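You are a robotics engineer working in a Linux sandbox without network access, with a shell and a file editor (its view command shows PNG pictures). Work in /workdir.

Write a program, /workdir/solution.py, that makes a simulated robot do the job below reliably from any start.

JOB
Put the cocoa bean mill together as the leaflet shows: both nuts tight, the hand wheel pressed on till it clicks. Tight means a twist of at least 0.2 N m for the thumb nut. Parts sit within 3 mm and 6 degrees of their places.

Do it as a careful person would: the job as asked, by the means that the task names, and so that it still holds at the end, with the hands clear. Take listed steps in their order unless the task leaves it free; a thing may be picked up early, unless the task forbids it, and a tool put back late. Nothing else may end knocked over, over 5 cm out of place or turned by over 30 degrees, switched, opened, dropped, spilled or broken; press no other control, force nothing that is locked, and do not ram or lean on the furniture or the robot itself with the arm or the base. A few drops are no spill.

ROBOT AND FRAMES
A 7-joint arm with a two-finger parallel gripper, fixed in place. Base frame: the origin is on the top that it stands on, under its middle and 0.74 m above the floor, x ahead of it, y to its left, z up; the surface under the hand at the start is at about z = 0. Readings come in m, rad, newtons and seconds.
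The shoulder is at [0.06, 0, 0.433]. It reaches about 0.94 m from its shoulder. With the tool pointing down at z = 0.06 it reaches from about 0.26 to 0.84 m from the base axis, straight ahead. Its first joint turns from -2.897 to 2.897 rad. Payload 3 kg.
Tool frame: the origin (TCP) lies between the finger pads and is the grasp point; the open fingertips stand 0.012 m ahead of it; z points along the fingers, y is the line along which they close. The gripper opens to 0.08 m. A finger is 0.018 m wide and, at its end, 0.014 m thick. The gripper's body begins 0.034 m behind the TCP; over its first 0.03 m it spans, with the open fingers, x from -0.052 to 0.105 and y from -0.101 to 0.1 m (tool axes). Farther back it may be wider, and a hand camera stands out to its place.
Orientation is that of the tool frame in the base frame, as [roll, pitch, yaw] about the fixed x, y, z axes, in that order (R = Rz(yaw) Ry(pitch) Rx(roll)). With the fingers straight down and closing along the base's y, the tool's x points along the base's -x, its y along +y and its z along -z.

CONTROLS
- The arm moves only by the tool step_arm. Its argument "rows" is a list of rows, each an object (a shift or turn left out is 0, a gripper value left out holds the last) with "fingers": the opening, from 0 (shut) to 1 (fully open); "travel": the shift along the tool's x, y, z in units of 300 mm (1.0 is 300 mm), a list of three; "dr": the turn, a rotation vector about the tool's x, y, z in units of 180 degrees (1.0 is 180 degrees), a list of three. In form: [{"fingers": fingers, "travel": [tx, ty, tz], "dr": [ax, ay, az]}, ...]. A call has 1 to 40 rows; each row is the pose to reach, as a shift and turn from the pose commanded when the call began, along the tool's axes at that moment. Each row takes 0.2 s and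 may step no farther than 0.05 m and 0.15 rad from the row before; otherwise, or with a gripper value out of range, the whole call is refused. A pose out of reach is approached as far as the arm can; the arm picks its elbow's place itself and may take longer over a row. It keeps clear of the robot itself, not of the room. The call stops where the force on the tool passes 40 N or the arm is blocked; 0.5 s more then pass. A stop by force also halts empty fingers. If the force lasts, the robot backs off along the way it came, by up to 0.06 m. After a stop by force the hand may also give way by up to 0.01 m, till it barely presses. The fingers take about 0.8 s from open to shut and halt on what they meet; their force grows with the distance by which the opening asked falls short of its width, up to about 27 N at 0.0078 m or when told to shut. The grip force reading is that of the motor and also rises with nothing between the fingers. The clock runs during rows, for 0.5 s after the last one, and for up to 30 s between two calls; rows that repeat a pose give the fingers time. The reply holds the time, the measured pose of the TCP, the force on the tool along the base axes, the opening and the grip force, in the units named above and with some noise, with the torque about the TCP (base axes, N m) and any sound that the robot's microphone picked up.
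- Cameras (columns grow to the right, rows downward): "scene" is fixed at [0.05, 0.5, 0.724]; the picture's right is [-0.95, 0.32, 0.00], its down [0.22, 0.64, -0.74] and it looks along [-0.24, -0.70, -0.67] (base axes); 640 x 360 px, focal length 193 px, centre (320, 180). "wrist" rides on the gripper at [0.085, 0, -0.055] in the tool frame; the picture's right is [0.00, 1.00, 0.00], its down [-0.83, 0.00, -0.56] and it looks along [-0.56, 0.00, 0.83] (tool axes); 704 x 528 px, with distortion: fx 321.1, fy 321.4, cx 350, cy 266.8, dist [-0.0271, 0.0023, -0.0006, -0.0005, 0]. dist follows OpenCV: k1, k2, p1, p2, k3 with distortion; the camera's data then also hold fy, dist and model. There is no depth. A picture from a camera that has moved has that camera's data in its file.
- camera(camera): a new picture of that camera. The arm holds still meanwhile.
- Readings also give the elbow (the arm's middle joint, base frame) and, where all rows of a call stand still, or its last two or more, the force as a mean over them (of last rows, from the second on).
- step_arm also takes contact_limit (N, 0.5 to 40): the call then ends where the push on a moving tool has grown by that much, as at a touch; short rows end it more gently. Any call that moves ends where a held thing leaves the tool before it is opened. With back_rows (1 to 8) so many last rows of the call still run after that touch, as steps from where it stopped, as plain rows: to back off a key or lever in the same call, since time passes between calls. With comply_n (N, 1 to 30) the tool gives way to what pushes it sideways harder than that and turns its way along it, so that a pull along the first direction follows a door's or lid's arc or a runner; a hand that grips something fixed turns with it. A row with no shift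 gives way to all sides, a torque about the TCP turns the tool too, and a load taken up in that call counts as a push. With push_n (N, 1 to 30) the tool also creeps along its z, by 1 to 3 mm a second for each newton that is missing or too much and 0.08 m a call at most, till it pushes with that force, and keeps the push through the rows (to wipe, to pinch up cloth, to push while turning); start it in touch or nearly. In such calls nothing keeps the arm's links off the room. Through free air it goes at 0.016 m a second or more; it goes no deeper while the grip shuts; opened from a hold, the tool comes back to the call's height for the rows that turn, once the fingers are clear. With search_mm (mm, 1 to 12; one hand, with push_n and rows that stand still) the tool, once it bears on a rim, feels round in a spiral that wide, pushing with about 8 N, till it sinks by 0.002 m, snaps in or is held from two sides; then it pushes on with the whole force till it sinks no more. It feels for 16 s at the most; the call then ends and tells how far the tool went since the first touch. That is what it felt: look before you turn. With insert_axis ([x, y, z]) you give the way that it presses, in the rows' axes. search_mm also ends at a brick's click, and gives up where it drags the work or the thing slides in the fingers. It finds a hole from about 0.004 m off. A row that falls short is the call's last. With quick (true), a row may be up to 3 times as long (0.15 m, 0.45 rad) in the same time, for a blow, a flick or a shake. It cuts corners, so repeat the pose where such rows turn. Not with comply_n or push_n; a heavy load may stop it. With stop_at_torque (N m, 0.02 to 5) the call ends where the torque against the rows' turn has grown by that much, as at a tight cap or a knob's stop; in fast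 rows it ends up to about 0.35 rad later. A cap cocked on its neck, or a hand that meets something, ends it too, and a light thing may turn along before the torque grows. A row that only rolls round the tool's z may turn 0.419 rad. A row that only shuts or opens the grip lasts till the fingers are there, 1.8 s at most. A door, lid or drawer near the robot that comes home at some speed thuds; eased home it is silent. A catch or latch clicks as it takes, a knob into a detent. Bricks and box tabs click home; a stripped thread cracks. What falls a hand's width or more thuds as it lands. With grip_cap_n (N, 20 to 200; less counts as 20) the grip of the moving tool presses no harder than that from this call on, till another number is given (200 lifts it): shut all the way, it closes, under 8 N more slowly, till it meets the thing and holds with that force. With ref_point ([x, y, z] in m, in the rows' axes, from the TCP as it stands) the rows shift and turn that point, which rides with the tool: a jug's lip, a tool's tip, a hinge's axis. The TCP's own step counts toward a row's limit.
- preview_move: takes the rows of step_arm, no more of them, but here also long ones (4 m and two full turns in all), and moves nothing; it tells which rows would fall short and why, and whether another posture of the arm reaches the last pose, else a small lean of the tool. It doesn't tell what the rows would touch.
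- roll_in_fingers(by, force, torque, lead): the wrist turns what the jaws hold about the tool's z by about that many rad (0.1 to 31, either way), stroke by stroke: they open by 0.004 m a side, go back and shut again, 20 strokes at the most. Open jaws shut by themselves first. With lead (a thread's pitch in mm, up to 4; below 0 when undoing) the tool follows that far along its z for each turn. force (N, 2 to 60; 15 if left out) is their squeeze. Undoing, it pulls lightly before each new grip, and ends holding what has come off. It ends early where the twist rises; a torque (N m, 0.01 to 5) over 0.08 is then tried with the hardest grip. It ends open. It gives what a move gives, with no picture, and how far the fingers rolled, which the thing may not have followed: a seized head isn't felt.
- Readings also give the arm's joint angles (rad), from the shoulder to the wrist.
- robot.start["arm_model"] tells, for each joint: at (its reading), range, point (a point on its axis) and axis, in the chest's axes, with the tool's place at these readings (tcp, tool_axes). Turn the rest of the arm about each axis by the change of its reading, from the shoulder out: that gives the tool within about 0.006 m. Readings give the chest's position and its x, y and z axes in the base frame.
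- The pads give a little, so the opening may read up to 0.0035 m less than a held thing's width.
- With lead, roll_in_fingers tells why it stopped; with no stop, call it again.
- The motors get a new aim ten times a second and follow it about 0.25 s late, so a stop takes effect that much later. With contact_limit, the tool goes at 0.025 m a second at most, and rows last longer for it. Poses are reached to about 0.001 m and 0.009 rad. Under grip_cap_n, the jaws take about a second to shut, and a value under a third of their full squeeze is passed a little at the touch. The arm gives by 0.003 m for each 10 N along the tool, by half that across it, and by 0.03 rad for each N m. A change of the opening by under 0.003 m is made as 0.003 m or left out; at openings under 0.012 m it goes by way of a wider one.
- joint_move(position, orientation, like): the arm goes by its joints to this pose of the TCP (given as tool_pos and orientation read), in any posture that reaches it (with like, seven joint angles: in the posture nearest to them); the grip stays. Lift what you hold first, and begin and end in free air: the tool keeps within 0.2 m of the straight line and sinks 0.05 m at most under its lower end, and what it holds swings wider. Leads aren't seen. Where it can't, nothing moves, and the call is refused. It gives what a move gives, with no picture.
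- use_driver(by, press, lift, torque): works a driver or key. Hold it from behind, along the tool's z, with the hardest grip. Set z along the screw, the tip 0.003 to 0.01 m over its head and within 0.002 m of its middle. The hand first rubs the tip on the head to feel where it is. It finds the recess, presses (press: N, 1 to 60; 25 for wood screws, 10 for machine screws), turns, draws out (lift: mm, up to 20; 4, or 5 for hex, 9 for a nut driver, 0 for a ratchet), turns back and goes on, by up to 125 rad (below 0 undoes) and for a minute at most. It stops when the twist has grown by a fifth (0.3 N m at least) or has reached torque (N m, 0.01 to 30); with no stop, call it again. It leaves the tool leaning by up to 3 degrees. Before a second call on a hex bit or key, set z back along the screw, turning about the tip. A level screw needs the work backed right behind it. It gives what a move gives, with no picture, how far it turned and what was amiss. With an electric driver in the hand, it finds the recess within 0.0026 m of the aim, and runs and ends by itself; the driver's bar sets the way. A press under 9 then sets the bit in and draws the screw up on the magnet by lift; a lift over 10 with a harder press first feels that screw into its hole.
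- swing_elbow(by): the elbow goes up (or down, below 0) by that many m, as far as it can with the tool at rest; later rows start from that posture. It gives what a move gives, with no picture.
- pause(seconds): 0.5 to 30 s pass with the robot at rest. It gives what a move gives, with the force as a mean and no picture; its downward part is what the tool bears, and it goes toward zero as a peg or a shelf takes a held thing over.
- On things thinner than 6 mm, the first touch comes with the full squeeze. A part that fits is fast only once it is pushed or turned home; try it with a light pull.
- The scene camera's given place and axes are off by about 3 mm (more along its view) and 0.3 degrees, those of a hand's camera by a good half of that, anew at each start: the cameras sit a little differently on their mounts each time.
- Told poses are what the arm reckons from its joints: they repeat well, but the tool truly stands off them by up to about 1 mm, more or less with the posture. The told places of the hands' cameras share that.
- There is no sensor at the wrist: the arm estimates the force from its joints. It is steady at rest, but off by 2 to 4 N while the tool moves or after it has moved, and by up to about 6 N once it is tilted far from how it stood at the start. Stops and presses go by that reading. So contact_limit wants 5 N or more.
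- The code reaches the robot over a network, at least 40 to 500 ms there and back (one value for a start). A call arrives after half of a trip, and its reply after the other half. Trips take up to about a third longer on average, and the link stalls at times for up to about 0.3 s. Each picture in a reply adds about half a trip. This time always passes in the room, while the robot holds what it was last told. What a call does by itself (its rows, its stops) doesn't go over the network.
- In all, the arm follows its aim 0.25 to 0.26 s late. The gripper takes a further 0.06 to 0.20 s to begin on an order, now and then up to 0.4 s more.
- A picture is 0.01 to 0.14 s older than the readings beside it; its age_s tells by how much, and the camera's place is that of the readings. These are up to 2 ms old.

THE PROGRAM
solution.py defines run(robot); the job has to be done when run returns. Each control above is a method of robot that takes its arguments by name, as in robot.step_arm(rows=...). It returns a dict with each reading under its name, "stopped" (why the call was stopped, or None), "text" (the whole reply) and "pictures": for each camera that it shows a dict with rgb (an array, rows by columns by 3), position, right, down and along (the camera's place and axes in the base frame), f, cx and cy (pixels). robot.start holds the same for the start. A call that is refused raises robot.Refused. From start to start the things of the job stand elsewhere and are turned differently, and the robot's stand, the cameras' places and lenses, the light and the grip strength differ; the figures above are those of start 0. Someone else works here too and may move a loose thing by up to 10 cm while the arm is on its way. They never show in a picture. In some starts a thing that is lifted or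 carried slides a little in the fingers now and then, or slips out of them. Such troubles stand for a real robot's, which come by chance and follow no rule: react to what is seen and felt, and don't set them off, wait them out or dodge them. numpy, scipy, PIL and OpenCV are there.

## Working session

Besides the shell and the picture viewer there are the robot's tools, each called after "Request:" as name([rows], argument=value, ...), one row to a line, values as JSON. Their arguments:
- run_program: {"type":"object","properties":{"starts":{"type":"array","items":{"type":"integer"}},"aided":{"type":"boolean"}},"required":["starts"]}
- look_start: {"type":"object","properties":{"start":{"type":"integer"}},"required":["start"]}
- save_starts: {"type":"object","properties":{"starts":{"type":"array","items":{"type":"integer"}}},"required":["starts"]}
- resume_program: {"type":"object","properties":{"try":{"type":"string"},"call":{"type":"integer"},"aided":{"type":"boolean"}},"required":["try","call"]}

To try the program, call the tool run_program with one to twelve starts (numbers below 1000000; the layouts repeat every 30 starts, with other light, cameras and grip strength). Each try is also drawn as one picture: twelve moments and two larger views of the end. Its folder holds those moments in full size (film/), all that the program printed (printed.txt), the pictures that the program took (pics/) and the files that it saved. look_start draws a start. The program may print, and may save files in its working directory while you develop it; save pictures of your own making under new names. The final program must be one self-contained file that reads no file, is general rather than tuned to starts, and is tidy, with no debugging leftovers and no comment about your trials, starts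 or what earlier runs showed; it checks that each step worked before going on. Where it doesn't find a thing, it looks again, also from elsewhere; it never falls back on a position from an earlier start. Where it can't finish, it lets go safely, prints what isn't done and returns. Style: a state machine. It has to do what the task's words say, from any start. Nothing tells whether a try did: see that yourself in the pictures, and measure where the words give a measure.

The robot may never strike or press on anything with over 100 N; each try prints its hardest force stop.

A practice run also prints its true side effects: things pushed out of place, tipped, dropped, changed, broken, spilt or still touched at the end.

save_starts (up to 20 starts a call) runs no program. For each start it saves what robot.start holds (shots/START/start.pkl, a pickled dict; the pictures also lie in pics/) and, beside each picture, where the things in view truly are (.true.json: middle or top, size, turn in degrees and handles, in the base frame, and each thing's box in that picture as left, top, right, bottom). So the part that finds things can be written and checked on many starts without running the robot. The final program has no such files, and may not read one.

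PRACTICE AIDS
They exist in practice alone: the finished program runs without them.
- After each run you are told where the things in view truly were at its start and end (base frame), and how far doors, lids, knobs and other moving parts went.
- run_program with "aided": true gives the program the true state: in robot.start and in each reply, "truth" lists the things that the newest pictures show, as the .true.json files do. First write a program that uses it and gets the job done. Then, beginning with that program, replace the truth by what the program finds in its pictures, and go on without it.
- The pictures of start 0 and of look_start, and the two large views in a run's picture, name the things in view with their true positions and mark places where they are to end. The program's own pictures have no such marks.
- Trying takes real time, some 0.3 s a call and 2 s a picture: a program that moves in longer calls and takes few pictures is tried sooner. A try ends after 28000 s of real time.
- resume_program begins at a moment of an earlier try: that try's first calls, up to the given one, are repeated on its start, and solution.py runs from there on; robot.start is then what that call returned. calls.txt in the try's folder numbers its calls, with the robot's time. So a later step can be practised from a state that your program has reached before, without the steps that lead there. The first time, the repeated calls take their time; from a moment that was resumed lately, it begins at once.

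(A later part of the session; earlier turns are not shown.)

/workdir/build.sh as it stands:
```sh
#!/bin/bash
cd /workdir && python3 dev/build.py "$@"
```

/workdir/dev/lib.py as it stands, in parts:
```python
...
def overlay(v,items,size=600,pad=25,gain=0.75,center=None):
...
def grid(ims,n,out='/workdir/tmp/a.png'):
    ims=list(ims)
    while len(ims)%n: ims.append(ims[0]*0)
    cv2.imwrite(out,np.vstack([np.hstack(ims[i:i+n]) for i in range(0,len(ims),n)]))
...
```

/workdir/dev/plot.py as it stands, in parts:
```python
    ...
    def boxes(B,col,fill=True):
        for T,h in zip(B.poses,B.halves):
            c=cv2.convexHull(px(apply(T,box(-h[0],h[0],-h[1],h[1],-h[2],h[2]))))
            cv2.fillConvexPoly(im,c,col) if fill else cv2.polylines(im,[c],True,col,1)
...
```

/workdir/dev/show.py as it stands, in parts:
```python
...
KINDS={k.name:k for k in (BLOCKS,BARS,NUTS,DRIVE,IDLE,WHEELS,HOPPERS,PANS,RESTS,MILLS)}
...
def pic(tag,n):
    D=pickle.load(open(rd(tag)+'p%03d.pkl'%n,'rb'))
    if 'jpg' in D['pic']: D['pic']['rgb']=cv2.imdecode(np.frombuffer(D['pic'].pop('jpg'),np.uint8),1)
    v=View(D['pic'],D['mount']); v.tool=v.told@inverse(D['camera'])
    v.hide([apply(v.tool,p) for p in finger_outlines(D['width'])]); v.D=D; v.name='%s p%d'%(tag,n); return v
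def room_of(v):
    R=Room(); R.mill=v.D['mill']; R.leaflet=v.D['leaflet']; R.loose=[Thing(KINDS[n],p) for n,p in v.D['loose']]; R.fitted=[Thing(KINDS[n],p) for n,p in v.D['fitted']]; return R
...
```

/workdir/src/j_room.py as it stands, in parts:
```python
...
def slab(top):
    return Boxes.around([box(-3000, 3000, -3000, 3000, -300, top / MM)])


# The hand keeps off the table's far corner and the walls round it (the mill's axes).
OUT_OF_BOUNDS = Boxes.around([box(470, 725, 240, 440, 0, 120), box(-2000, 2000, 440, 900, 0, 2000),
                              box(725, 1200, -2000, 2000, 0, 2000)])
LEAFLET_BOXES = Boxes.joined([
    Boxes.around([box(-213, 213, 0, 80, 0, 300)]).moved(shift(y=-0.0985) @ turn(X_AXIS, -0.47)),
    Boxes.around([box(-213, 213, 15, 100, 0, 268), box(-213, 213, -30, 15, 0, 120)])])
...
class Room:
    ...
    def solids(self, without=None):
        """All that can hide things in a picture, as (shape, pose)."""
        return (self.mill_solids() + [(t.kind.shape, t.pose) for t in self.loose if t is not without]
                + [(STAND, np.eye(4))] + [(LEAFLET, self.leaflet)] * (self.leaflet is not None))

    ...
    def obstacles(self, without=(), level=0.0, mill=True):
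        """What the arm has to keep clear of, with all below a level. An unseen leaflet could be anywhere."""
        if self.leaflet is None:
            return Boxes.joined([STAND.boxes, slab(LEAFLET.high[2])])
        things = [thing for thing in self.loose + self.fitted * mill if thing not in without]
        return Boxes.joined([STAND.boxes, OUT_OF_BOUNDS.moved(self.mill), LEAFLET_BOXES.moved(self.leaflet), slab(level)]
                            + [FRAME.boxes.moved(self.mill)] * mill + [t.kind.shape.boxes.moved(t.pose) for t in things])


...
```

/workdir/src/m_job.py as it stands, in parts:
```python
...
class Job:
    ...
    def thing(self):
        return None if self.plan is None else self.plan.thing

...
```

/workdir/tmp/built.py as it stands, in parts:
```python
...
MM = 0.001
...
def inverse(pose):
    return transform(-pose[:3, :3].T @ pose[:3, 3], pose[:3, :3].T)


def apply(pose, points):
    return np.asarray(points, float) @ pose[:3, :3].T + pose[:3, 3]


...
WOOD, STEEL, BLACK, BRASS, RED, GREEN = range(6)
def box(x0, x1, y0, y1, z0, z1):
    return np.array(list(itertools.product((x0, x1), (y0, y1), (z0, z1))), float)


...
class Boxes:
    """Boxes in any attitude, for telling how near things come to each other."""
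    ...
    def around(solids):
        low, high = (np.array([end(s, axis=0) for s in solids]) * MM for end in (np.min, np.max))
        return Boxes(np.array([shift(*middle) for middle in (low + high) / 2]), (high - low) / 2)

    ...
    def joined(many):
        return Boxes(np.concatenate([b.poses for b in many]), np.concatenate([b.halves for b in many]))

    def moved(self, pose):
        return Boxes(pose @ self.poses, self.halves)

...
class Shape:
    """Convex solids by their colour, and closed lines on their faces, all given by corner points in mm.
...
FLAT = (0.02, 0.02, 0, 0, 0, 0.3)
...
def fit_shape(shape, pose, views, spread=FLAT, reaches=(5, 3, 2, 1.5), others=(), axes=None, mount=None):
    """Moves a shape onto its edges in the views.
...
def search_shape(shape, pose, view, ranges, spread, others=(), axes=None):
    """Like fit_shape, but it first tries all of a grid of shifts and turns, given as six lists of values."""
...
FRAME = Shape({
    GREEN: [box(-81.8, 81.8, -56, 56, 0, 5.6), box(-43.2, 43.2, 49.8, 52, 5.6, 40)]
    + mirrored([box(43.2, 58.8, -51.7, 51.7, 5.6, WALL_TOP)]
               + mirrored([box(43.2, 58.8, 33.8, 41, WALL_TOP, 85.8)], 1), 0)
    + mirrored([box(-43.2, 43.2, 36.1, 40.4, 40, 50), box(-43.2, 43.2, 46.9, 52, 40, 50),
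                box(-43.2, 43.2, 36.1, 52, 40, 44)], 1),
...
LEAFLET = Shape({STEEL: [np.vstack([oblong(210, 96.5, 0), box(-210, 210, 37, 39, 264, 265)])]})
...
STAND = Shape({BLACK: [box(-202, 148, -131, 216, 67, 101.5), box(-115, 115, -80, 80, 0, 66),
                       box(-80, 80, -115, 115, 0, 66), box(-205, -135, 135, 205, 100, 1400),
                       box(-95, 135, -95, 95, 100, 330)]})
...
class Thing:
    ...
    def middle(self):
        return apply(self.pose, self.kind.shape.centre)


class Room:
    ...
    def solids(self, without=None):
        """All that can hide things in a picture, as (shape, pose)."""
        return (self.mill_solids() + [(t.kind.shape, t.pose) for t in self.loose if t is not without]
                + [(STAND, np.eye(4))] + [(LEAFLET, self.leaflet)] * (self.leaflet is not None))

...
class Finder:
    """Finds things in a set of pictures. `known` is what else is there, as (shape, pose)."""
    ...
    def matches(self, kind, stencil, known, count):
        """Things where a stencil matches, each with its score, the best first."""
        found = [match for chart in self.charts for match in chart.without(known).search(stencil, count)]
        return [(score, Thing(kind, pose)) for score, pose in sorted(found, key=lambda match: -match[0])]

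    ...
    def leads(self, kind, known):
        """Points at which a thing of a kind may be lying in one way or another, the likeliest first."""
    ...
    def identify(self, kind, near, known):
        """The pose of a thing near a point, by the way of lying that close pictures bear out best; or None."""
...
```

```bash
cd /workdir && export OMP_NUM_THREADS=1 OPENBLAS_NUM_THREADS=1 && cat > dev/ident.py <<'E'
from show import *
import time
CASES=[('020_47','bearing block',19,(21,22,23),(-124,-110)),('020_47','clamp bar',46,(47,48,49),(-109,201)),('020_50','hand wheel',52,(54,55,56),(-90,-368)),
 ('020_36','clamp bar',35,(37,38,39),(-218,32)),('020_39','nib pan',73,(75,76,77),(-228,-297)),('020_38','bean hopper',61,(59,61,62),(124,-101)),('020_47','hand wheel',56,(56,58),(163,-67))]
ims=[]
for tag,k,n,close,xy in CASES:
    v=pic(tag,n); R=room_of(v); K=KINDS[k]; M=R.mill
    near=apply(M,(xy[0]*MM,xy[1]*MM,0))
    R.loose=[t for t in R.loose if not (t.kind is K and (np.linalg.norm(t.middle[:2]-near[:2])<0.06 or v.D['thing'] and np.allclose(t.pose,v.D['thing'][1])))]
    t0=time.time(); F=Finder([v]); 
    found=sorted([m for st in K.stencils for m in F.matches(K,st,R.solids(),12)],key=lambda m:-m[0])
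    L=F.leads(K,R.solids())
    print(tag,k,'stencils',len(K.stencils),'%.1fs'%(time.time()-t0),'top',[(round(s,2),np.round(apply(inverse(M),t.middle)[:2]*1000).astype(int).tolist()) for s,t in found[:7]],'leads',[np.round(apply(inverse(M),p)[:2]*1000).astype(int).tolist() for p in L])
    vs=[pic(tag,i) for i in close]; t0=time.time(); F=Finder(vs)
    P=F.identify(K,near+(0,0,K.shape.centre[2]),R.solids())
    if P is None: print('   NONE'); continue
    f=fit_shape(K.shape,P,vs,FLAT,(1.5,),R.solids())
    print('   %.1fs'%(time.time()-t0),'score %.2f'%f.score,'up',np.round(P[2,:3],2),np.round(apply(inverse(M),apply(P,K.shape.centre))*1000))
    ims+= [overlay(x,[(K.shape,P)],size=250,pad=20) for x in (vs+vs)[:3]]
grid(ims,6)
E
python3 dev/ident.py
```

```text
020_47 bearing block stencils 4 0.4s top [(np.float32(0.9), [-125, -109]), (np.float32(0.81), [-125, -111]), (np.float32(0.74), [-124, -110]), (np.float32(0.67), [-98, -85]), (np.float32(0.64), [-96, -80]), (np.float32(0.64), [-113, -89]), (np.float32(0.63), [-131, -135])] leads [[-125, -109], [-98, -85]]
   1.6s score 0.73 up [1. 0. 0.] [-124. -110.    8.]
020_47 clamp bar stencils 3 0.4s top [(np.float32(0.82), [201, 443]), (np.float32(0.8), [169, 446]), (np.float32(0.8), [515, 442]), (np.float32(0.8), [588, 331]), (np.float32(0.8), [164, 446]), (np.float32(0.79), [543, 442]), (np.float32(0.77), [589, 337])] leads [[201, 443], [515, 442], [588, 331], [164, 446], [526, 291], [518, 336], [460, 399], [587, 406], [577, 442], [185, 395]]
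   0.8s score 0.78 up [1. 0. 0.] [-109.  200.    8.]
020_50 hand wheel stencils 4 0.2s top [] leads []
   1.4s score 0.70 up [ 0.  0. -1.] [ -91. -368.    8.]
020_36 clamp bar stencils 3 0.5s top [(np.float32(1.1), [-219, 33]), (np.float32(1.02), [-218, 34]), (np.float32(0.82), [-270, 445]), (np.float32(0.81), [-346, 445]), (np.float32(0.81), [-341, 445]), (np.float32(0.81), [-288, 445]), (np.float32(0.8), [-658, 445])] leads [[-219, 33], [-270, 445], [-346, 445], [-658, 445], [-741, 433], [-711, 224], [-239, 411], [-633, 399], [-336, 400], [-711, 309], [-591, 397], [-284, 399], [-709, 401], [-775, 446]]
   0.8s score 0.80 up [0. 0. 1.] [-218.   32.    6.]
020_39 nib pan stencils 7 0.9s top [(np.float32(1.05), [-225, -288]), (np.float32(1.01), [-226, -285]), (np.float32(0.72), [47, -399]), (np.float32(0.7), [-47, -399]), (np.float32(0.7), [-47, -399]), (np.float32(0.68), [34, -396]), (np.float32(0.66), [44, -400])] leads [[-225, -288], [47, -399], [-47, -399], [-138, -399], [139, -400]]
   4.8s score 0.65 up [0. 0. 1.] [-225. -287.   15.]
020_38 bean hopper stencils 5 0.8s top [(np.float32(0.71), [125, -100]), (np.float32(0.63), [115, -98]), (np.float32(0.63), [484, 343]), (np.float32(0.62), [563, 306]), (np.float32(0.61), [566, 305]), (np.float32(0.61), [143, -135]), (np.float32(0.61), [483, 366])] leads [[125, -100], [484, 343]]
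   NONE
020_47 hand wheel stencils 4 0.2s top [(np.float32(0.42), [193, -38]), (np.float32(0.35), [200, -51])] leads []
   NONE
```

```bash
cd /workdir && export OMP_NUM_THREADS=1 OPENBLAS_NUM_THREADS=1 && python3 dev/show.py 020_47:46,56 020_38:59,61 020_50:52,53 -f -r
```

```text
(no output)
```

View /workdir/tmp/a.png

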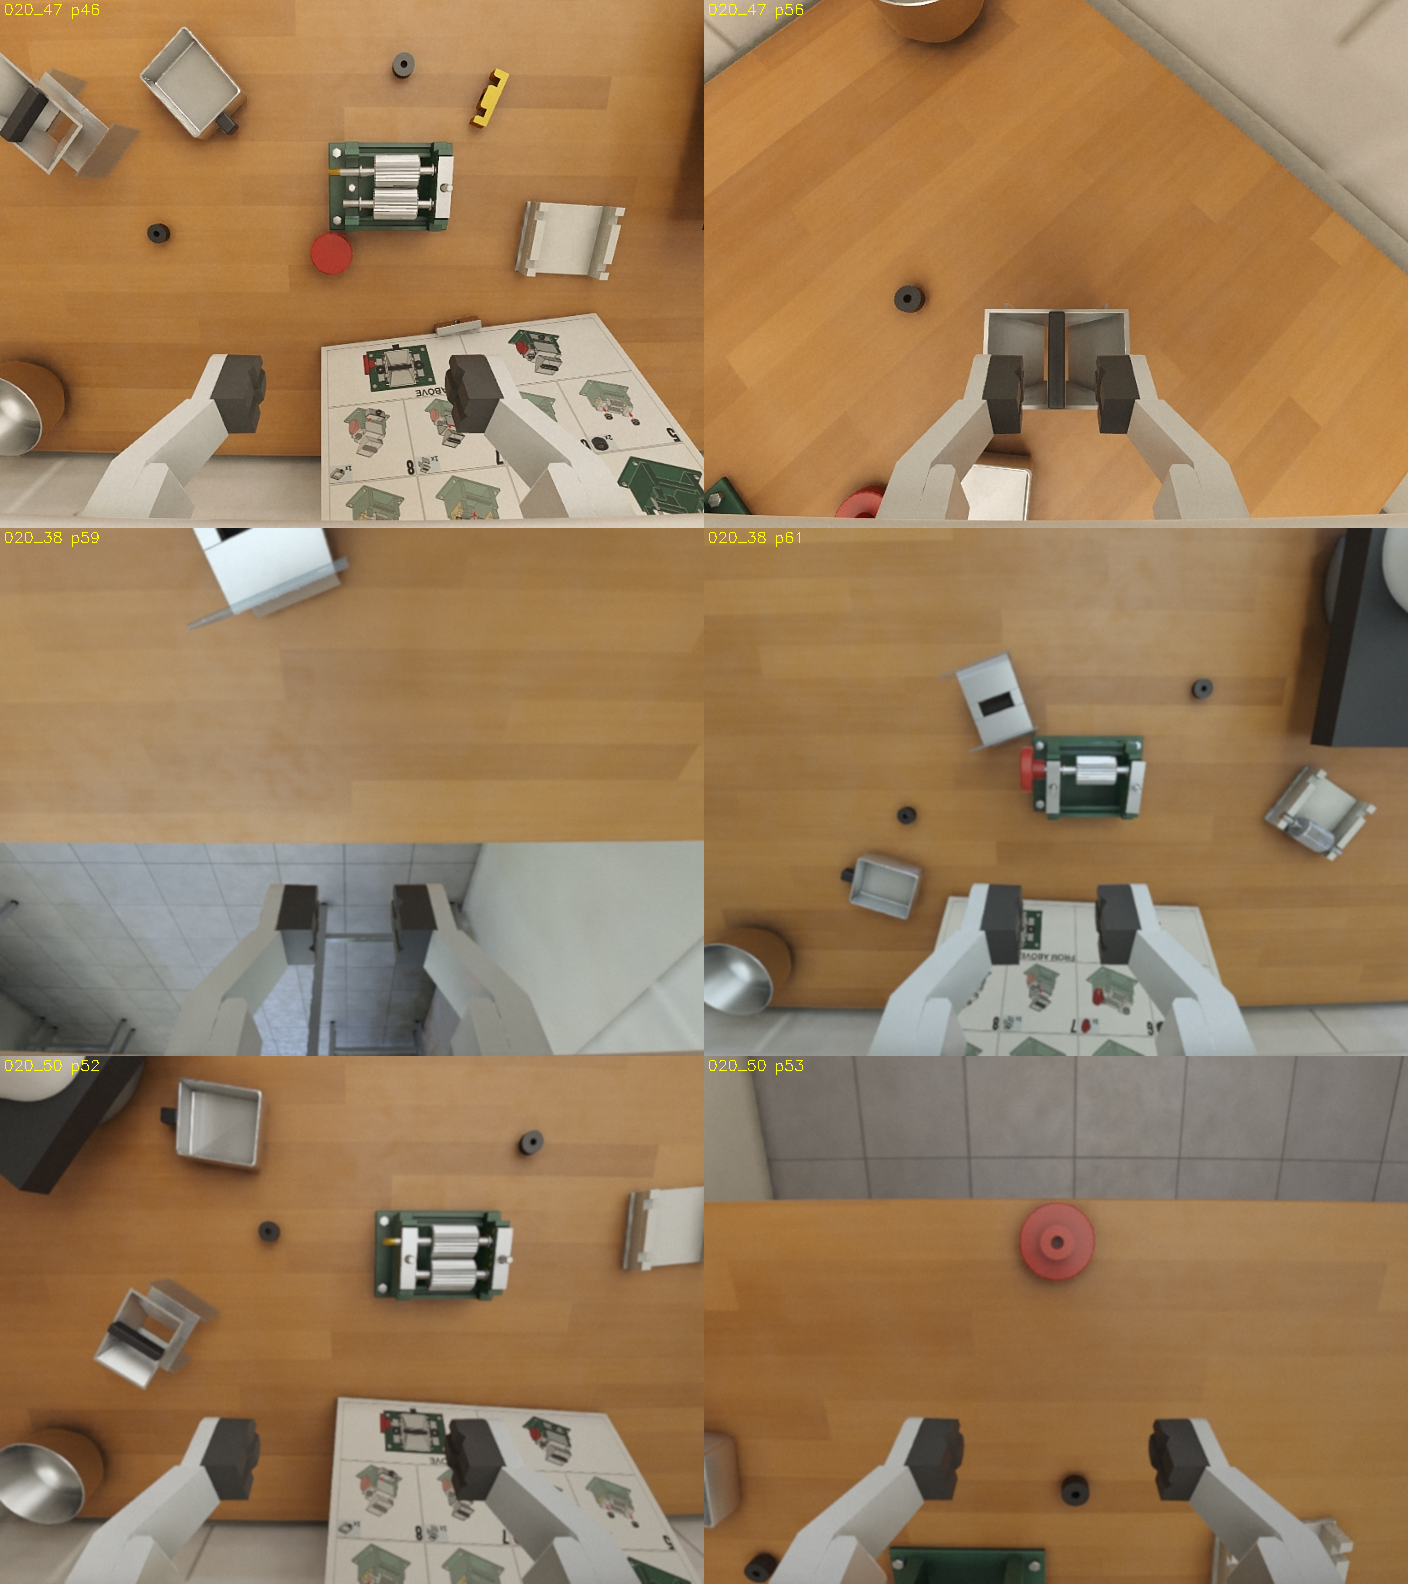

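```bash
cd /workdir && export OMP_NUM_THREADS=1 OPENBLAS_NUM_THREADS=1 && python3 - <<'E'
p='src/j_room.py'; s=open(p).read()
s=s.replace('''# The hand keeps off the table's far corner and the walls round it (the mill's axes).
OUT_OF_BOUNDS = Boxes.around([box(470, 725, 240, 440, 0, 120), box(-2000, 2000, 440, 900, 0, 2000),
                              box(725, 1200, -2000, 2000, 0, 2000)])
''','''# The table's far corner, the walls and the floor (the mill's axes): neither the hand nor the search goes there.
OUT_OF_BOUNDS = Shape({BLACK: [box(470, 725, 240, 440, 0, 120), box(-2000, 2000, 437, 900, 0, 2000),
                               box(722, 1200, -2000, 2000, 0, 2000), box(-2000, 2000, -2000, -398, -2, -1),
                               box(-2000, -715, -2000, 2000, -2, -1)]})
''')
s=s.replace('''                + [(STAND, np.eye(4))] + [(LEAFLET, self.leaflet)] * (self.leaflet is not None))''','''                + [(STAND, np.eye(4)), (OUT_OF_BOUNDS, self.mill), (LEAFLET, self.leaflet)])''')
s=s.replace('''        return Boxes.joined([STAND.boxes, OUT_OF_BOUNDS.moved(self.mill), LEAFLET_BOXES.moved(self.leaflet), slab(level)]
                            + [FRAME.boxes.moved(self.mill)] * mill + [t.kind.shape.boxes.moved(t.pose) for t in things])''','''        fixed = [slab(level), STAND.boxes, OUT_OF_BOUNDS.boxes.moved(self.mill), LEAFLET_BOXES.moved(self.leaflet)]
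        return Boxes.joined(fixed + [FRAME.boxes.moved(self.mill)] * mill
                            + [t.kind.shape.boxes.moved(t.pose) for t in things])''')
open(p,'w').write(s)
E
grep -n "solids(" src/*.py | grep -v mill_solids; grep -rn OUT_OF_BOUNDS dev/*.py | head -3; python3 dev/ident.py
```

```text
src/j_room.py:49:    def solids(self, without=None):
src/j_room.py:57:                       for shape, pose in self.solids()], 0)
src/m_job.py:134:        fit = search_shape(thing.kind.shape, thing.pose, view, ranges, (0.002, 0.002, 0, 0, 0, 0.03), self.room.solids(thing))
src/m_job.py:214:                    poses = finder.on_rest(kind, rests[0].pose, room.solids()) if rests else []
src/m_job.py:215:                    poses = poses or finder.upright(kind, room.solids(), self.lacking(kind))
src/m_job.py:234:            leads = Finder([self.look_at(hunt.vantages.pop(0), 0.4)]).leads(hunt.kind, self.room.solids())
src/m_job.py:244:        pose = finder.identify(hunt.kind, point, self.room.solids())
dev/plot.py:9:    boxes(OUT_OF_BOUNDS.moved(R.mill),(200,200,255),False); boxes(LEAFLET_BOXES.moved(R.leaflet),(0,160,255),False); boxes(STAND.boxes,(90,90,90),False)
020_47 bearing block stencils 4 0.4s top [(np.float32(0.9), [-125, -109]), (np.float32(0.81), [-125, -111]), (np.float32(0.74), [-124, -110]), (np.float32(0.67), [-98, -85]), (np.float32(0.64), [-96, -80]), (np.float32(0.64), [-113, -89]), (np.float32(0.63), [-131, -135])] leads [[-125, -109], [-98, -85]]
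   1.5s score 0.73 up [1. 0. 0.] [-124. -110.    8.]
020_47 clamp bar stencils 3 0.3s top [(np.float32(0.76), [-2, -131]), (np.float32(0.76), [-6, -127]), (np.float32(0.75), [-1, -131]), (np.float32(0.75), [-7, -131]), (np.float32(0.74), [-7, -133]), (np.float32(0.71), [-3, -134]), (np.float32(0.65), [-106, 194])] leads [[-2, -131], [-106, 194]]
   0.8s score 0.78 up [1. 0. 0.] [-109.  200.    8.]
020_50 hand wheel stencils 4 0.2s top [] leads []
   1.4s score 0.70 up [ 0.  0. -1.] [ -91. -368.    8.]
020_36 clamp bar stencils 3 0.3s top [(np.float32(1.1), [-219, 33]), (np.float32(1.02), [-218, 34]), (np.float32(0.91), [-207, 16]), (np.float32(0.91), [-207, 16]), (np.float32(0.91), [-230, 49]), (np.float32(0.91), [-207, 16]), (np.float32(0.91), [-231, 50])] leads [[-219, 33], [-231, 52]]
   0.8s score 0.80 up [0. 0. 1.] [-218.   32.    6.]
020_39 nib pan stencils 7 0.5s top [(np.float32(1.05), [-225, -288]), (np.float32(1.01), [-226, -285]), (np.float32(0.68), [-202, -299]), (np.float32(0.63), [-197, -284]), (np.float32(0.61), [-199, -293]), (np.float32(0.59), [-203, -301]), (np.float32(0.59), [-205, -307])] leads [[-225, -288]]
   4.3s score 0.65 up [0. 0. 1.] [-225. -287.   15.]
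020_38 bean hopper stencils 5 0.4s top [(np.float32(0.71), [125, -100]), (np.float32(0.63), [115, -98]), (np.float32(0.61), [143, -135]), (np.float32(0.59), [134, -66]), (np.float32(0.57), [122, -88]), (np.float32(0.56), [109, -78]), (np.float32(0.55), [125, -129])] leads [[125, -100]]
   NONE
020_47 hand wheel stencils 4 0.2s top [(np.float32(0.42), [193, -38]), (np.float32(0.35), [200, -51])] leads []
   NONE
```

```bash
cd /workdir && export OMP_NUM_THREADS=1 OPENBLAS_NUM_THREADS=1 && python3 - <<'E'
p='src/m_job.py'; s=open(p).read()
s=s.replace('''        fit = search_shape(thing.kind.shape, thing.pose, view, ranges, (0.002, 0.002, 0, 0, 0, 0.03), self.room.solids(thing))
''','''        fit = search_shape(thing.kind.shape, thing.pose, view, ranges, (0.002, 0.002, 0, 0, 0, 0.03),
                           self.room.solids(thing))
''')
open(p,'w').write(s)
E
sed -i 's/boxes(OUT_OF_BOUNDS.moved/boxes(OUT_OF_BOUNDS.boxes.moved/' dev/plot.py; ./build.sh "dict(verbose=1, limit=1700)"; python3 dev/plan1.py 7
```

```text
7 12s bar*2.0(w66 l0>0 t0) nut*1.3(w27 l0>0 t0) pan*1.2(w2 l0>0 t0)
```

Request:
run_program(starts=[60,61,62,63,64,65,66,67,68,69,70,71], aided=true)

```text
start 60: the program ran to its end; ended at 601 s after 332 calls; force stops 0; side effects: none; picture: runs/021_start60/film.png
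truly, at the start (base frame, m): brass bearing block middle [0.352, -0.122, 0.009], turned -173.0 degrees; clamp bar middle [0.54, 0.017, 0.006], turned 151.0 degrees; brass bearing block middle [0.271, -0.062, 0.009], turned 96.0 degrees; clamp bar middle [0.491, -0.257, 0.006], turned -115.0 degrees; drive roller middle [0.275, 0.079, 0.027], turned -113.0 degrees; idle roller middle [0.292, 0.144, 0.027], turned -113.0 degrees; bean hopper middle [0.728, -0.461, 0.054], turned 165.0 degrees; nib pan middle [0.76, -0.239, 0.015], turned 35.0 degrees; thumb nut middle [0.639, -0.114, 0.008], turned 38.0 degrees; thumb nut middle [0.566, -0.035, 0.008], turned -17.0 degrees; hand wheel middle [0.638, -0.284, 0.015], turned 40.0 degrees
truly, at the end (base frame, m): brass bearing block middle [0.458, -0.078, 0.071], turned 135.0 degrees; clamp bar middle [0.54, 0.017, 0.006], turned 151.0 degrees; brass bearing block middle [0.53, -0.151, 0.071], turned -45.0 degrees; clamp bar middle [0.491, -0.257, 0.006], turned -115.0 degrees; drive roller middle [0.275, 0.079, 0.027], turned -113.0 degrees; idle roller middle [0.292, 0.144, 0.027], turned -113.0 degrees; bean hopper middle [0.728, -0.461, 0.054], turned 165.0 degrees; nib pan middle [0.76, -0.239, 0.015], turned 35.0 degrees; thumb nut middle [0.639, -0.114, 0.008], turned 38.0 degrees; thumb nut middle [0.566, -0.035, 0.008], turned -17.0 degrees; hand wheel middle [0.638, -0.284, 0.015], turned 40.0 degrees
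[choose] drive roller t=404 #221 real 419 a drive roller was not found
[choose] drive roller t=499 #276 real 502 a drive roller was not found
[choose] drive roller t=600 #332 real 585 a drive roller was not found
[give_up] drive roller t=600 #332 real 585

start 61: the program ran to its end; ended at 1292 s after 636 calls; force stops 0; side effects: none; picture: runs/021_start61/film.png
truly, at the start (base frame, m): brass bearing block middle [0.574, 0.059, 0.009], turned -38.0 degrees; clamp bar middle [0.487, -0.03, 0.006], turned 63.0 degrees; brass bearing block middle [0.376, 0.316, 0.009], turned -49.0 degrees; clamp bar middle [0.284, 0.318, 0.006], turned -144.0 degrees; drive roller middle [0.309, -0.045, 0.027], turned -24.0 degrees; idle roller middle [0.245, -0.026, 0.027], turned -24.0 degrees; bean hopper middle [0.812, 0.42, 0.054], turned 32.0 degrees; nib pan middle [0.476, 0.428, 0.015], turned -52.0 degrees; thumb nut middle [0.351, 0.143, 0.008], turned 47.0 degrees; thumb nut middle [0.597, 0.246, 0.008], turned -32.0 degrees; hand wheel middle [0.554, 0.169, 0.015], turned -14.0 degrees; leaflet middle [0.243, 0.51, 0.133], turned 41.0 degrees
truly, at the end (base frame, m): brass bearing block middle [0.432, 0.245, 0.071], turned -135.0 degrees; clamp bar middle [0.432, 0.246, 0.086], turned 45.0 degrees; brass bearing block middle [0.504, 0.318, 0.071], turned -135.0 degrees; clamp bar middle [0.504, 0.318, 0.086], turned 45.0 degrees; drive roller middle [0.487, 0.274, 0.074], turned -45.0 degrees; idle roller middle [0.455, 0.294, 0.074], turned 135.0 degrees; bean hopper middle [0.812, 0.42, 0.054], turned 32.0 degrees; nib pan middle [0.476, 0.428, 0.015], turned -52.0 degrees; thumb nut middle [0.504, 0.318, 0.099], turned 40.0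 degrees; hand wheel middle [0.536, 0.324, 0.074], turned 135.0 degrees
[mislay] right clamp bar t=317 #210 real 366 the part is not where it was
[mislay] hand wheel t=960 #424 real 1040 the part is not on the mill
[choose] hand wheel t=1068 #494 real 1138 a hand wheel was not found
[choose] hand wheel t=1181 #565 real 1238 a hand wheel was not found
[choose] hand wheel t=1292 #636 real 1334 a hand wheel was not found
[give_up] hand wheel t=1292 #636 real 1334

start 62: the program ran to its end; ended at 412 s after 252 calls; force stops 0; side effects: none; picture: runs/021_start62/film.png
truly, at the start (base frame, m): brass bearing block middle [0.468, 0.097, 0.009], turned 88.0 degrees; clamp bar middle [0.527, 0.039, 0.006], turned -72.0 degrees; brass bearing block middle [0.292, -0.107, 0.009], turned 93.0 degrees; clamp bar middle [0.187, 0.172, 0.006], turned -12.0 degrees; drive roller middle [0.262, 0.055, 0.027], turned -54.0 degrees; idle roller middle [0.216, 0.103, 0.027], turned -54.0 degrees; bean hopper middle [0.715, 0.476, 0.054], turned 74.0 degrees; nib pan middle [0.555, 0.321, 0.015], turned -101.0 degrees; thumb nut middle [0.671, 0.206, 0.008], turned 141.0 degrees; hand wheel middle [0.525, 0.172, 0.015], turned 12.0 degrees
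truly, at the end (base frame, m): clamp bar middle [0.527, 0.039, 0.006], turned -72.0 degrees; brass bearing block middle [0.361, 0.175, 0.071], turned 45.0 degrees; clamp bar middle [0.187, 0.172, 0.006], turned -12.0 degrees; drive roller middle [0.262, 0.055, 0.027], turned -54.0 degrees; idle roller middle [0.216, 0.103, 0.027], turned -54.0 degrees; bean hopper middle [0.715, 0.476, 0.054], turned 74.0 degrees; nib pan middle [0.555, 0.321, 0.015], turned -101.0 degrees; thumb nut middle [0.671, 0.206, 0.008], turned 141.0 degrees; hand wheel middle [0.525, 0.172, 0.015], turned 12.0 degrees
[choose] drive roller t=252 #148 real 301 a drive roller was not found
[choose] drive roller t=331 #200 real 376 a drive roller was not found
[choose] drive roller t=411 #252 real 450 a drive roller was not found
[give_up] drive roller t=411 #252 real 450

start 63: the program ran to its end; ended at 1307 s after 559 calls; force stops 0; side effects: none; picture: runs/021_start63/film.png
truly, at the start (base frame, m): brass bearing block middle [0.51, 0.41, 0.009], turned -79.0 degrees; brass bearing block middle [0.475, 0.064, 0.009], turned -8.0 degrees; drive roller middle [0.245, 0.256, 0.027], turned -97.0 degrees; idle roller middle [0.243, 0.323, 0.027], turned -97.0 degrees; bean hopper middle [0.841, 0.388, 0.054], turned -150.0 degrees; nib pan middle [0.387, 0.403, 0.015], turned 98.0 degrees; thumb nut middle [0.682, 0.357, 0.008], turned 85.0 degrees; thumb nut middle [0.53, 0.125, 0.008], turned 18.0 degrees; hand wheel middle [0.643, 0.241, 0.015], turned 138.0 degrees; leaflet middle [0.5, 0.583, 0.133], turned -3.0 degrees; roller rest middle [0.239, 0.289, 0.015], turned -7.0 degrees
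truly, at the end (base frame, m): brass bearing block middle [0.532, 0.268, 0.071], turned 0.0 degrees; clamp bar middle [0.429, 0.268, 0.086], turned 0.0 degrees; brass bearing block middle [0.429, 0.267, 0.071], turned -180.0 degrees; clamp bar middle [0.531, 0.268, 0.086], turned -180.0 degrees; drive roller middle [0.489, 0.249, 0.074], turned -90.0 degrees; idle roller middle [0.48, 0.286, 0.074], turned -90.0 degrees; bean hopper middle [0.48, 0.268, 0.098], turned 0.0 degrees; nib pan middle [0.479, 0.258, 0.021], turned 0.0 degrees; thumb nut middle [0.531, 0.268, 0.099], turned 75.0 degrees; thumb nut middle [0.429, 0.268, 0.099], turned 14.0 degrees; hand wheel middle [0.558, 0.249, 0.074], turned -90.0 degrees; roller rest middle [0.239, 0.289, 0.015], turned -7.0 degrees
[back_out] nib pan t=958 #363 real 1066 the part does not go in
[back_out] nib pan t=968 #371 real 1080 the part does not go in
[back_out] nib pan t=979 #379 real 1096 the part does not go in
[mislay] nib pan t=1010 #398 real 1129 the part is not where it was
[set_aside] nib pan t=1063 #428 real 1179 the part is not made out in the fingers
[back_out] nib pan t=1136 #469 real 1255 the part does not go in
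[back_out] nib pan t=1146 #477 real 1268 the part does not go in
[set_aside] nib pan t=1150 #481 real 1273 the part is not made out in the fingers
[mislay] nib pan t=1176 #497 real 1300 the part is not where it was
[finish]  t=1307 #559 real 1408

start 64: the program ran to its end; ended at 1267 s after 554 calls; force stops 0; side effects: none; picture: runs/021_start64/film.png
truly, at the start (base frame, m): brass bearing block middle [0.437, 0.225, 0.009], turned 156.0 degrees; clamp bar middle [0.105, 0.552, 0.006], turned -28.0 degrees; brass bearing block middle [0.259, 0.515, 0.009], turned 65.0 degrees; clamp bar middle [0.34, 0.545, 0.006], turned 60.0 degrees; drive roller middle [0.256, 0.706, 0.027], turned 172.0 degrees; idle roller middle [0.323, 0.706, 0.027], turned 172.0 degrees; bean hopper middle [0.313, -0.052, 0.054], turned 65.0 degrees; nib pan middle [0.397, 0.103, 0.015], turned -59.0 degrees; thumb nut middle [0.427, 0.389, 0.008], turned -75.0 degrees; thumb nut middle [0.161, 0.214, 0.008], turned -30.0 degrees; hand wheel middle [0.238, 0.236, 0.015], turned -121.0 degrees; leaflet middle [0.594, 0.39, 0.133], turned -91.0 degrees
truly, at the end (base frame, m): brass bearing block middle [0.268, 0.319, 0.071], turned 90.0 degrees; clamp bar middle [0.268, 0.421, 0.086], turned -90.0 degrees; brass bearing block middle [0.268, 0.421, 0.071], turned -90.0 degrees; clamp bar middle [0.268, 0.319, 0.086], turned 90.0 degrees; drive roller middle [0.249, 0.362, 0.074], turned -180.0 degrees; idle roller middle [0.286, 0.371, 0.074], turned 180.0 degrees; bean hopper middle [0.269, 0.369, 0.098], turned 90.0 degrees; nib pan middle [0.258, 0.37, 0.021], turned -90.0 degrees; thumb nut middle [0.268, 0.421, 0.099], turned -86.0 degrees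; thumb nut middle [0.268, 0.319, 0.099], turned -83.0 degrees; hand wheel middle [0.249, 0.292, 0.074], turned -180.0 degrees; roller rest middle [0.289, 0.71, 0.015], turned -98.0 degrees
[mislay] hand wheel t=922 #351 real 1057 the part slipped from the fingers
[mislay] nib pan t=1045 #424 real 1191 the part is not where it was
[mislay] nib pan t=1082 #446 real 1228 the part is not where it was
[back_out] nib pan t=1150 #484 real 1300 the part does not go in
[back_out] nib pan t=1160 #492 real 1314 the part does not go in
[back_out] nib pan t=1170 #500 real 1328 the part does not go in
[finish]  t=1267 #554 real 1422

start 65: the program ran to its end; ended at 1270 s after 595 calls; force stops 0; side effects: none; picture: runs/021_start65/film.png
truly, at the start (base frame, m): brass bearing block middle [0.135, 0.672, 0.009], turned 39.0 degrees; clamp bar middle [0.153, 0.437, 0.006], turned -169.0 degrees; brass bearing block middle [0.356, 0.602, 0.009], turned -7.0 degrees; clamp bar middle [0.225, 0.64, 0.006], turned -76.0 degrees; drive roller middle [0.234, 0.747, 0.027], turned -165.0 degrees; idle roller middle [0.295, 0.772, 0.027], turned -165.0 degrees; bean hopper middle [0.351, 0.367, 0.054], turned -62.0 degrees; nib pan middle [0.042, 0.391, 0.015], turned -158.0 degrees; hand wheel middle [0.349, 0.11, 0.015], turned 95.0 degrees
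truly, at the end (base frame, m): clamp bar middle [0.269, 0.419, 0.086], turned 90.0 degrees; brass bearing block middle [0.268, 0.521, 0.071], turned -90.0 degrees; clamp bar middle [0.268, 0.521, 0.086], turned -90.0 degrees; drive roller middle [0.249, 0.462, 0.074], turned 180.0 degrees; bean hopper middle [0.409, 0.27, 0.054], turned -158.0 degrees; nib pan middle [0.042, 0.391, 0.015], turned -158.0 degrees; hand wheel middle [0.249, 0.392, 0.074], turned 180.0 degrees
[mislay] right clamp bar t=306 #188 real 328 the part slipped from the fingers
[mislay] hand wheel t=956 #386 real 1006 the part is not on the mill
[choose] hand wheel t=1060 #457 real 1100 a hand wheel was not found
[choose] hand wheel t=1168 #526 real 1195 a hand wheel was not found
[choose] hand wheel t=1270 #595 real 1285 a hand wheel was not found
[give_up] hand wheel t=1270 #595 real 1285

start 66: the program ran to its end; ended at 1320 s after 623 calls; force stops 0; side effects: none; picture: runs/021_start66/film.png
truly, at the start (base frame, m): brass bearing block middle [0.353, 0.166, 0.009], turned -73.0 degrees; clamp bar middle [0.256, 0.3, 0.006], turned 34.0 degrees; brass bearing block middle [0.402, 0.095, 0.009], turned 46.0 degrees; clamp bar middle [0.319, 0.259, 0.006], turned -12.0 degrees; drive roller middle [0.134, 0.278, 0.027], turned -112.0 degrees; idle roller middle [0.151, 0.343, 0.027], turned -112.0 degrees; bean hopper middle [0.745, 0.367, 0.054], turned 31.0 degrees; nib pan middle [0.609, 0.095, 0.015], turned 27.0 degrees; thumb nut middle [0.367, 0.411, 0.008], turned -166.0 degrees; thumb nut middle [0.4, 0.34, 0.008], turned 78.0 degrees; hand wheel middle [0.63, 0.24, 0.015], turned -16.0 degrees
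truly, at the end (base frame, m): brass bearing block middle [0.532, 0.268, 0.071], turned 0.0 degrees; clamp bar middle [0.429, 0.268, 0.086], turned 0.0 degrees; brass bearing block middle [0.429, 0.268, 0.071], turned -179.0 degrees; clamp bar middle [0.531, 0.267, 0.086], turned 180.0 degrees; drive roller middle [0.489, 0.249, 0.074], turned 90.0 degrees; idle roller middle [0.48, 0.287, 0.074], turned -90.0 degrees; bean hopper middle [0.479, 0.268, 0.098], turned 0.0 degrees; nib pan middle [0.48, 0.258, 0.021], turned 0.0 degrees; thumb nut middle [0.429, 0.268, 0.099], turned 180.0 degrees; thumb nut middle [0.531, 0.268, 0.099], turned 88.0 degrees; hand wheel middle [0.558, 0.249, 0.074], turned -90.0 degrees; roller rest middle [0.138, 0.311, 0.015], turned -22.0 degrees; leaflet middle [0.468, 0.559, 0.133], turned 0.0 degrees
[mislay] nib pan t=905 #367 real 975 the part is not where it was
[set_aside] nib pan t=960 #396 real 1032 the part is not made out in the fingers
[back_out] nib pan t=1004 #425 real 1080 the part does not go in
[set_aside] nib pan t=1008 #429 real 1085 the part is not made out in the fingers
[back_out] nib pan t=1080 #471 real 1163 the part does not go in
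[back_out] nib pan t=1090 #479 real 1176 the part does not go in
[back_out] nib pan t=1100 #487 real 1191 the part does not go in
[mislay] nib pan t=1129 #506 real 1223 the part is not where it was
[back_out] nib pan t=1183 #540 real 1278 the part does not go in
[back_out] nib pan t=1193 #548 real 1292 the part does not go in
[back_out] nib pan t=1203 #556 real 1305 the part does not go in
[mislay] nib pan t=1232 #575 real 1334 the part is not where it was
[finish]  t=1320 #623 real 1412

start 67: the program ran to its end; ended at 1579 s after 705 calls; force stops 0; side effects: none; picture: runs/021_start67/film.png
truly, at the start (base frame, m): brass bearing block middle [0.358, 0.124, 0.009], turned 166.0 degrees; clamp bar middle [0.368, 0.443, 0.006], turned -74.0 degrees; brass bearing block middle [0.345, 0.212, 0.009], turned 87.0 degrees; clamp bar middle [0.348, 0.352, 0.006], turned 25.0 degrees; drive roller middle [0.201, 0.251, 0.027], turned -124.0 degrees; idle roller middle [0.23, 0.311, 0.027], turned -124.0 degrees; bean hopper middle [0.697, 0.172, 0.054], turned -73.0 degrees; nib pan middle [0.572, 0.398, 0.015], turned 17.0 degrees; thumb nut middle [0.445, 0.129, 0.008], turned 115.0 degrees; thumb nut middle [0.589, 0.178, 0.008], turned 15.0 degrees; hand wheel middle [0.736, 0.305, 0.015], turned 152.0 degrees
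truly, at the end (base frame, m): clamp bar middle [0.532, 0.268, 0.086], turned 0.0 degrees; clamp bar middle [0.429, 0.268, 0.086], turned 0.0 degrees; drive roller middle [0.488, 0.249, 0.074], turned 90.0 degrees; idle roller middle [0.48, 0.287, 0.074], turned -90.0 degrees; bean hopper middle [0.48, 0.268, 0.098], turned 0.0 degrees; nib pan middle [0.624, -0.011, 0.015], turned -45.0 degrees; thumb nut middle [0.429, 0.268, 0.099], turned 117.0 degrees; thumb nut middle [0.531, 0.268, 0.099], turned -173.0 degrees; hand wheel middle [0.558, 0.249, 0.074], turned -55.0 degrees
[back_out] nib pan t=1252 #518 real 1354 the part does not go in
[back_out] nib pan t=1264 #526 real 1369 the part does not go in
[mislay] nib pan t=1297 #545 real 1402 the part is not where it was
[back_out] nib pan t=1361 #579 real 1465 the part does not go in
[back_out] nib pan t=1374 #587 real 1482 the part does not go in
[back_out] nib pan t=1387 #595 real 1500 the part does not go in
[mislay] nib pan t=1420 #613 real 1535 the part is not where it was
[set_aside] nib pan t=1479 #646 real 1590 the part is not made out in the fingers
[back_out] nib pan t=1532 #676 real 1644 the part does not go in
[back_out] nib pan t=1544 #684 real 1659 the part does not go in
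[back_out] nib pan t=1556 #692 real 1676 the part does not go in
Traceback (most recent call last):
  File "solution.py", line 2264, in run
    state = job.advance(state)
  File "solution.py", line 1719, in advance
    return state()
  File "solution.py", line 1951, in approach
    if not self.see_thing(arm.steady_look()):
                          ~~~~~~~~~~~~~~~^^
  File "solution.py", line 920, in steady_look
    return self.look()
           ~~~~~~~~~^^
  File "solution.py", line 916, in look
    return self.view_of(self.robot.camera(camera='wrist'))
                        ~~~~~~~~~~~~~~~~~^^^^^^^^^^^^^^^^
  File "solution.py", line 2202, in g
    if time.time() - DEV['t0'] > OPTS.get('limit', 1900) or DEV['calls'] > 1100: raise KeyboardInterrupt('dev limit')
                                                                                 ^^^^^^^^^^^^^^^^^^^^^^^^^^^^^^^^^^^^
KeyboardInterrupt: dev limit

[approach] nib pan t=1574 #702 real 1698

start 68: the program ran to its end; ended at 547 s after 371 calls; force stops 0; side effects: none; picture: runs/021_start68/film.png
truly, at the start (base frame, m): brass bearing block middle [0.317, 0.178, 0.009], turned 14.0 degrees; clamp bar middle [0.497, 0.415, 0.006], turned -153.0 degrees; brass bearing block middle [0.243, 0.292, 0.009], turned -77.0 degrees; clamp bar middle [0.29, 0.382, 0.006], turned 120.0 degrees; drive roller middle [0.059, 0.296, 0.027], turned -121.0 degrees; idle roller middle [0.085, 0.357, 0.027], turned -121.0 degrees; bean hopper middle [0.897, 0.235, 0.054], turned 98.0 degrees; nib pan middle [0.761, 0.442, 0.015], turned 71.0 degrees; thumb nut middle [0.707, 0.33, 0.008], turned -70.0 degrees; thumb nut middle [0.271, 0.144, 0.008], turned 86.0 degrees; hand wheel middle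 [0.414, 0.147, 0.015], turned 17.0 degrees; leaflet middle [0.45, 0.581, 0.133], turned -3.0 degrees
truly, at the end (base frame, m): brass bearing block middle [0.482, 0.268, 0.071], turned 179.0 degrees; clamp bar middle [0.497, 0.415, 0.006], turned -153.0 degrees; brass bearing block middle [0.379, 0.268, 0.071], turned 0.0 degrees; clamp bar middle [0.29, 0.382, 0.006], turned 120.0 degrees; drive roller middle [0.439, 0.249, 0.075], turned -90.0 degrees; idle roller middle [0.431, 0.286, 0.075], turned -90.0 degrees; bean hopper middle [0.897, 0.235, 0.054], turned 98.0 degrees; nib pan middle [0.761, 0.442, 0.015], turned 71.0 degrees; thumb nut middle [0.707, 0.33, 0.008], turned -70.0 degrees; thumb nut middle [0.271, 0.144, 0.008], turned 86.0 degrees; hand wheel middle [0.414, 0.147, 0.015], turned 17.0 degrees
[mislay] left bearing block t=62 #35 real 57 the part slipped from the fingers
[grip_anew] idle roller t=240 #153 real 286 the part does not sit right
[mislay] idle roller t=245 #156 real 290 the fingers missed the part
[mislay] idle roller t=265 #172 real 309 the part is not where it was
[mislay] idle roller t=285 #187 real 328 the part is not where it was
[mislay] idle roller t=305 #202 real 348 the part is not where it was
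[mislay] idle roller t=324 #217 real 366 the part is not where it was
[mislay] idle roller t=346 #233 real 386 the part is not where it was
[choose] idle roller t=461 #313 real 494 a idle roller was not found
[choose] idle roller t=547 #371 real 570 a idle roller was not found
[give_up] idle roller t=547 #371 real 570

start 69: the program ran to its end; ended at 1062 s after 465 calls; force stops 0; side effects: none; picture: runs/021_start69/film.png
truly, at the start (base frame, m): brass bearing block middle [0.378, 0.238, 0.009], turned 169.0 degrees; clamp bar middle [0.584, 0.198, 0.006], turned -55.0 degrees; brass bearing block middle [0.526, 0.269, 0.009], turned -155.0 degrees; clamp bar middle [0.55, 0.04, 0.006], turned -45.0 degrees; drive roller middle [0.62, 0.495, 0.027], turned 105.0 degrees; idle roller middle [0.645, 0.434, 0.027], turned 105.0 degrees; bean hopper middle [0.281, -0.227, 0.054], turned 25.0 degrees; nib pan middle [0.393, -0.092, 0.015], turned 132.0 degrees; thumb nut middle [0.624, 0.151, 0.008], turned -106.0 degrees; thumb nut middle [0.369, 0.021, 0.008], turned -94.0 degrees; hand wheel middle [0.336, 0.313, 0.015], turned -32.0 degrees
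truly, at the end (base frame, m): brass bearing block middle [0.414, 0.107, 0.071], turned -135.0 degrees; clamp bar middle [0.488, 0.179, 0.086], turned -135.0 degrees; brass bearing block middle [0.487, 0.179, 0.071], turned 45.0 degrees; clamp bar middle [0.414, 0.107, 0.086], turned -135.0 degrees; drive roller middle [0.432, 0.15, 0.074], turned 135.0 degrees; idle roller middle [0.464, 0.13, 0.074], turned 135.0 degrees; bean hopper middle [0.452, 0.143, 0.098], turned 45.0 degrees; nib pan middle [0.444, 0.15, 0.021], turned -135.0 degrees; thumb nut middle [0.487, 0.179, 0.099], turned -105.0 degrees; thumb nut middle [0.415, 0.107, 0.099], turned -155.0 degrees; hand wheel middle [0.383, 0.101, 0.074], turned -45.0 degrees; roller rest middle [0.637, 0.466, 0.015], turned -165.0 degrees; leaflet middle [0.72, 0.009, 0.133], turned -130.0 degrees
[finish]  t=1062 #465 real 1178

start 70: the program ran to its end; ended at 1589 s after 720 calls; force stops 0; side effects: mill pan is still touched; picture: runs/021_start70/film.png
truly, at the start (base frame, m): brass bearing block middle [0.337, 0.21, 0.009], turned 167.0 degrees; clamp bar middle [0.374, 0.114, 0.006], turned -57.0 degrees; brass bearing block middle [0.489, -0.112, 0.009], turned 91.0 degrees; clamp bar middle [0.468, 0.121, 0.006], turned -23.0 degrees; drive roller middle [0.637, 0.204, 0.027], turned 139.0 degrees; idle roller middle [0.692, 0.168, 0.027], turned 139.0 degrees; bean hopper middle [0.316, -0.167, 0.054], turned 127.0 degrees; nib pan middle [0.116, -0.345, 0.015], turned -75.0 degrees; thumb nut middle [0.042, -0.246, 0.008], turned 73.0 degrees; thumb nut middle [0.195, -0.028, 0.008], turned -47.0 degrees; hand wheel middle [0.286, 0.115, 0.015], turned 127.0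 degrees; leaflet middle [0.602, -0.229, 0.133], turned -131.0 degrees
truly, at the end (base frame, m): brass bearing block middle [0.344, -0.034, 0.071], turned -135.0 degrees; clamp bar middle [0.344, -0.035, 0.086], turned -135.0 degrees; idle roller middle [0.393, -0.011, 0.074], turned 135.0 degrees; bean hopper middle [0.381, 0.002, 0.098], turned 45.0 degrees; nib pan middle [0.372, -0.282, 0.194], turned -113.0 degrees; thumb nut middle [0.344, -0.035, 0.099], turned 155.0 degrees; hand wheel middle [0.312, -0.04, 0.074], turned 135.0 degrees; leaflet middle [0.602, -0.229, 0.133], turned -131.0 degrees; class nib bowl middle [0.204, -0.628, 0.035], turned -135.0 degrees
[mislay] right clamp bar t=383 #216 real 430 the part is not where it was
[mislay] left thumb nut t=488 #273 real 532 the part is not where it was
[set_aside] nib pan t=1266 #509 real 1355 the way is blocked
[set_aside] nib pan t=1320 #535 real 1415 the way is blocked
[set_aside] nib pan t=1374 #561 real 1476 the way is blocked
[set_aside] nib pan t=1459 #602 real 1566 the way is blocked
[set_aside] nib pan t=1544 #643 real 1655 the way is blocked
solution.py", line 2264, in run
    state = job.advance(state)
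  File "solution.py", line 1719, in advance
    return state()
  File "solution.py", line 1989, in carry
    if planner.travel(goal):
       ~~~~~~~~~~~~~~^^^^^^
  File "solution.py", line 1042, in travel
    if all(go(q) for a, b in zip([self.arm.q] + way, way) for q in self.legs(a, b)):
       ~~~^^^^^^^^^^^^^^^^^^^^^^^^^^^^^^^^^^^^^^^^^^^^^^^^^^^^^^^^^^^^^^^^^^^^^^^^^
  File "solution.py", line 1042, in <genexpr>
    if all(go(q) for a, b in zip([self.arm.q] + way, way) for q in self.legs(a, b)):
           ~~^^^
  File "solution.py", line 895, in bear
    return np.abs(q - self.q).max() < 0.12 or self.swing(q)
                                              ~~~~~~~~~~^^^
  File "solution.py", line 883, in swing
    reply = self.robot.joint_move(position=goal[:3, 3].tolist(), orientation=angles.tolist(), like=q.tolist())
  File "solution.py", line 2202, in g
    if time.time() - DEV['t0'] > OPTS.get('limit', 1900) or DEV['calls'] > 1100: raise KeyboardInterrupt('dev limit')
                                                                                 ^^^^^^^^^^^^^^^^^^^^^^^^^^^^^^^^^^^^
KeyboardInterrupt: dev limit

[carry] nib pan t=1583 #663 real 1694

start 71: the program ran to its end; ended at 497 s after 288 calls; force stops 0; side effects: none; picture: runs/021_start71/film.png
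truly, at the start (base frame, m): brass bearing block middle [0.671, 0.262, 0.009], turned 129.0 degrees; clamp bar middle [0.152, 0.228, 0.006], turned -5.0 degrees; brass bearing block middle [0.271, 0.249, 0.009], turned -130.0 degrees; clamp bar middle [0.345, 0.327, 0.006], turned -61.0 degrees; drive roller middle [0.283, -0.003, 0.027], turned -72.0 degrees; idle roller middle [0.254, 0.057, 0.027], turned -72.0 degrees; bean hopper middle [0.824, 0.423, 0.054], turned -108.0 degrees; nib pan middle [0.599, 0.477, 0.015], turned -84.0 degrees; thumb nut middle [0.45, 0.074, 0.008], turned 4.0 degrees; thumb nut middle [0.377, 0.199, 0.008], turned -104.0 degrees; hand wheel middle [0.534, 0.358, 0.015], turned 108.0 degrees; leaflet middle [0.246, 0.526, 0.133], turned 47.0 degrees; roller rest middle [0.265, 0.025, 0.015], turned 18.0 degrees
truly, at the end (base frame, m): brass bearing block middle [0.433, 0.245, 0.071], turned 45.0 degrees; clamp bar middle [0.152, 0.228, 0.006], turned -5.0 degrees; brass bearing block middle [0.505, 0.317, 0.071], turned -135.0 degrees; clamp bar middle [0.345, 0.327, 0.006], turned -61.0 degrees; drive roller middle [0.283, -0.003, 0.027], turned -72.0 degrees; idle roller middle [0.254, 0.057, 0.027], turned -72.0 degrees; bean hopper middle [0.824, 0.423, 0.054], turned -108.0 degrees; nib pan middle [0.599, 0.477, 0.015], turned -84.0 degrees; hand wheel middle [0.534, 0.358, 0.015], turned 108.0 degrees
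[mislay] right bearing block t=153 #87 real 154 the part is not where it was
[choose] drive roller t=314 #181 real 314 a drive roller was not found
[choose] drive roller t=405 #235 real 397 a drive roller was not found
[choose] drive roller t=496 #288 real 476 a drive roller was not found
[give_up] drive roller t=496 #288 real 476
```

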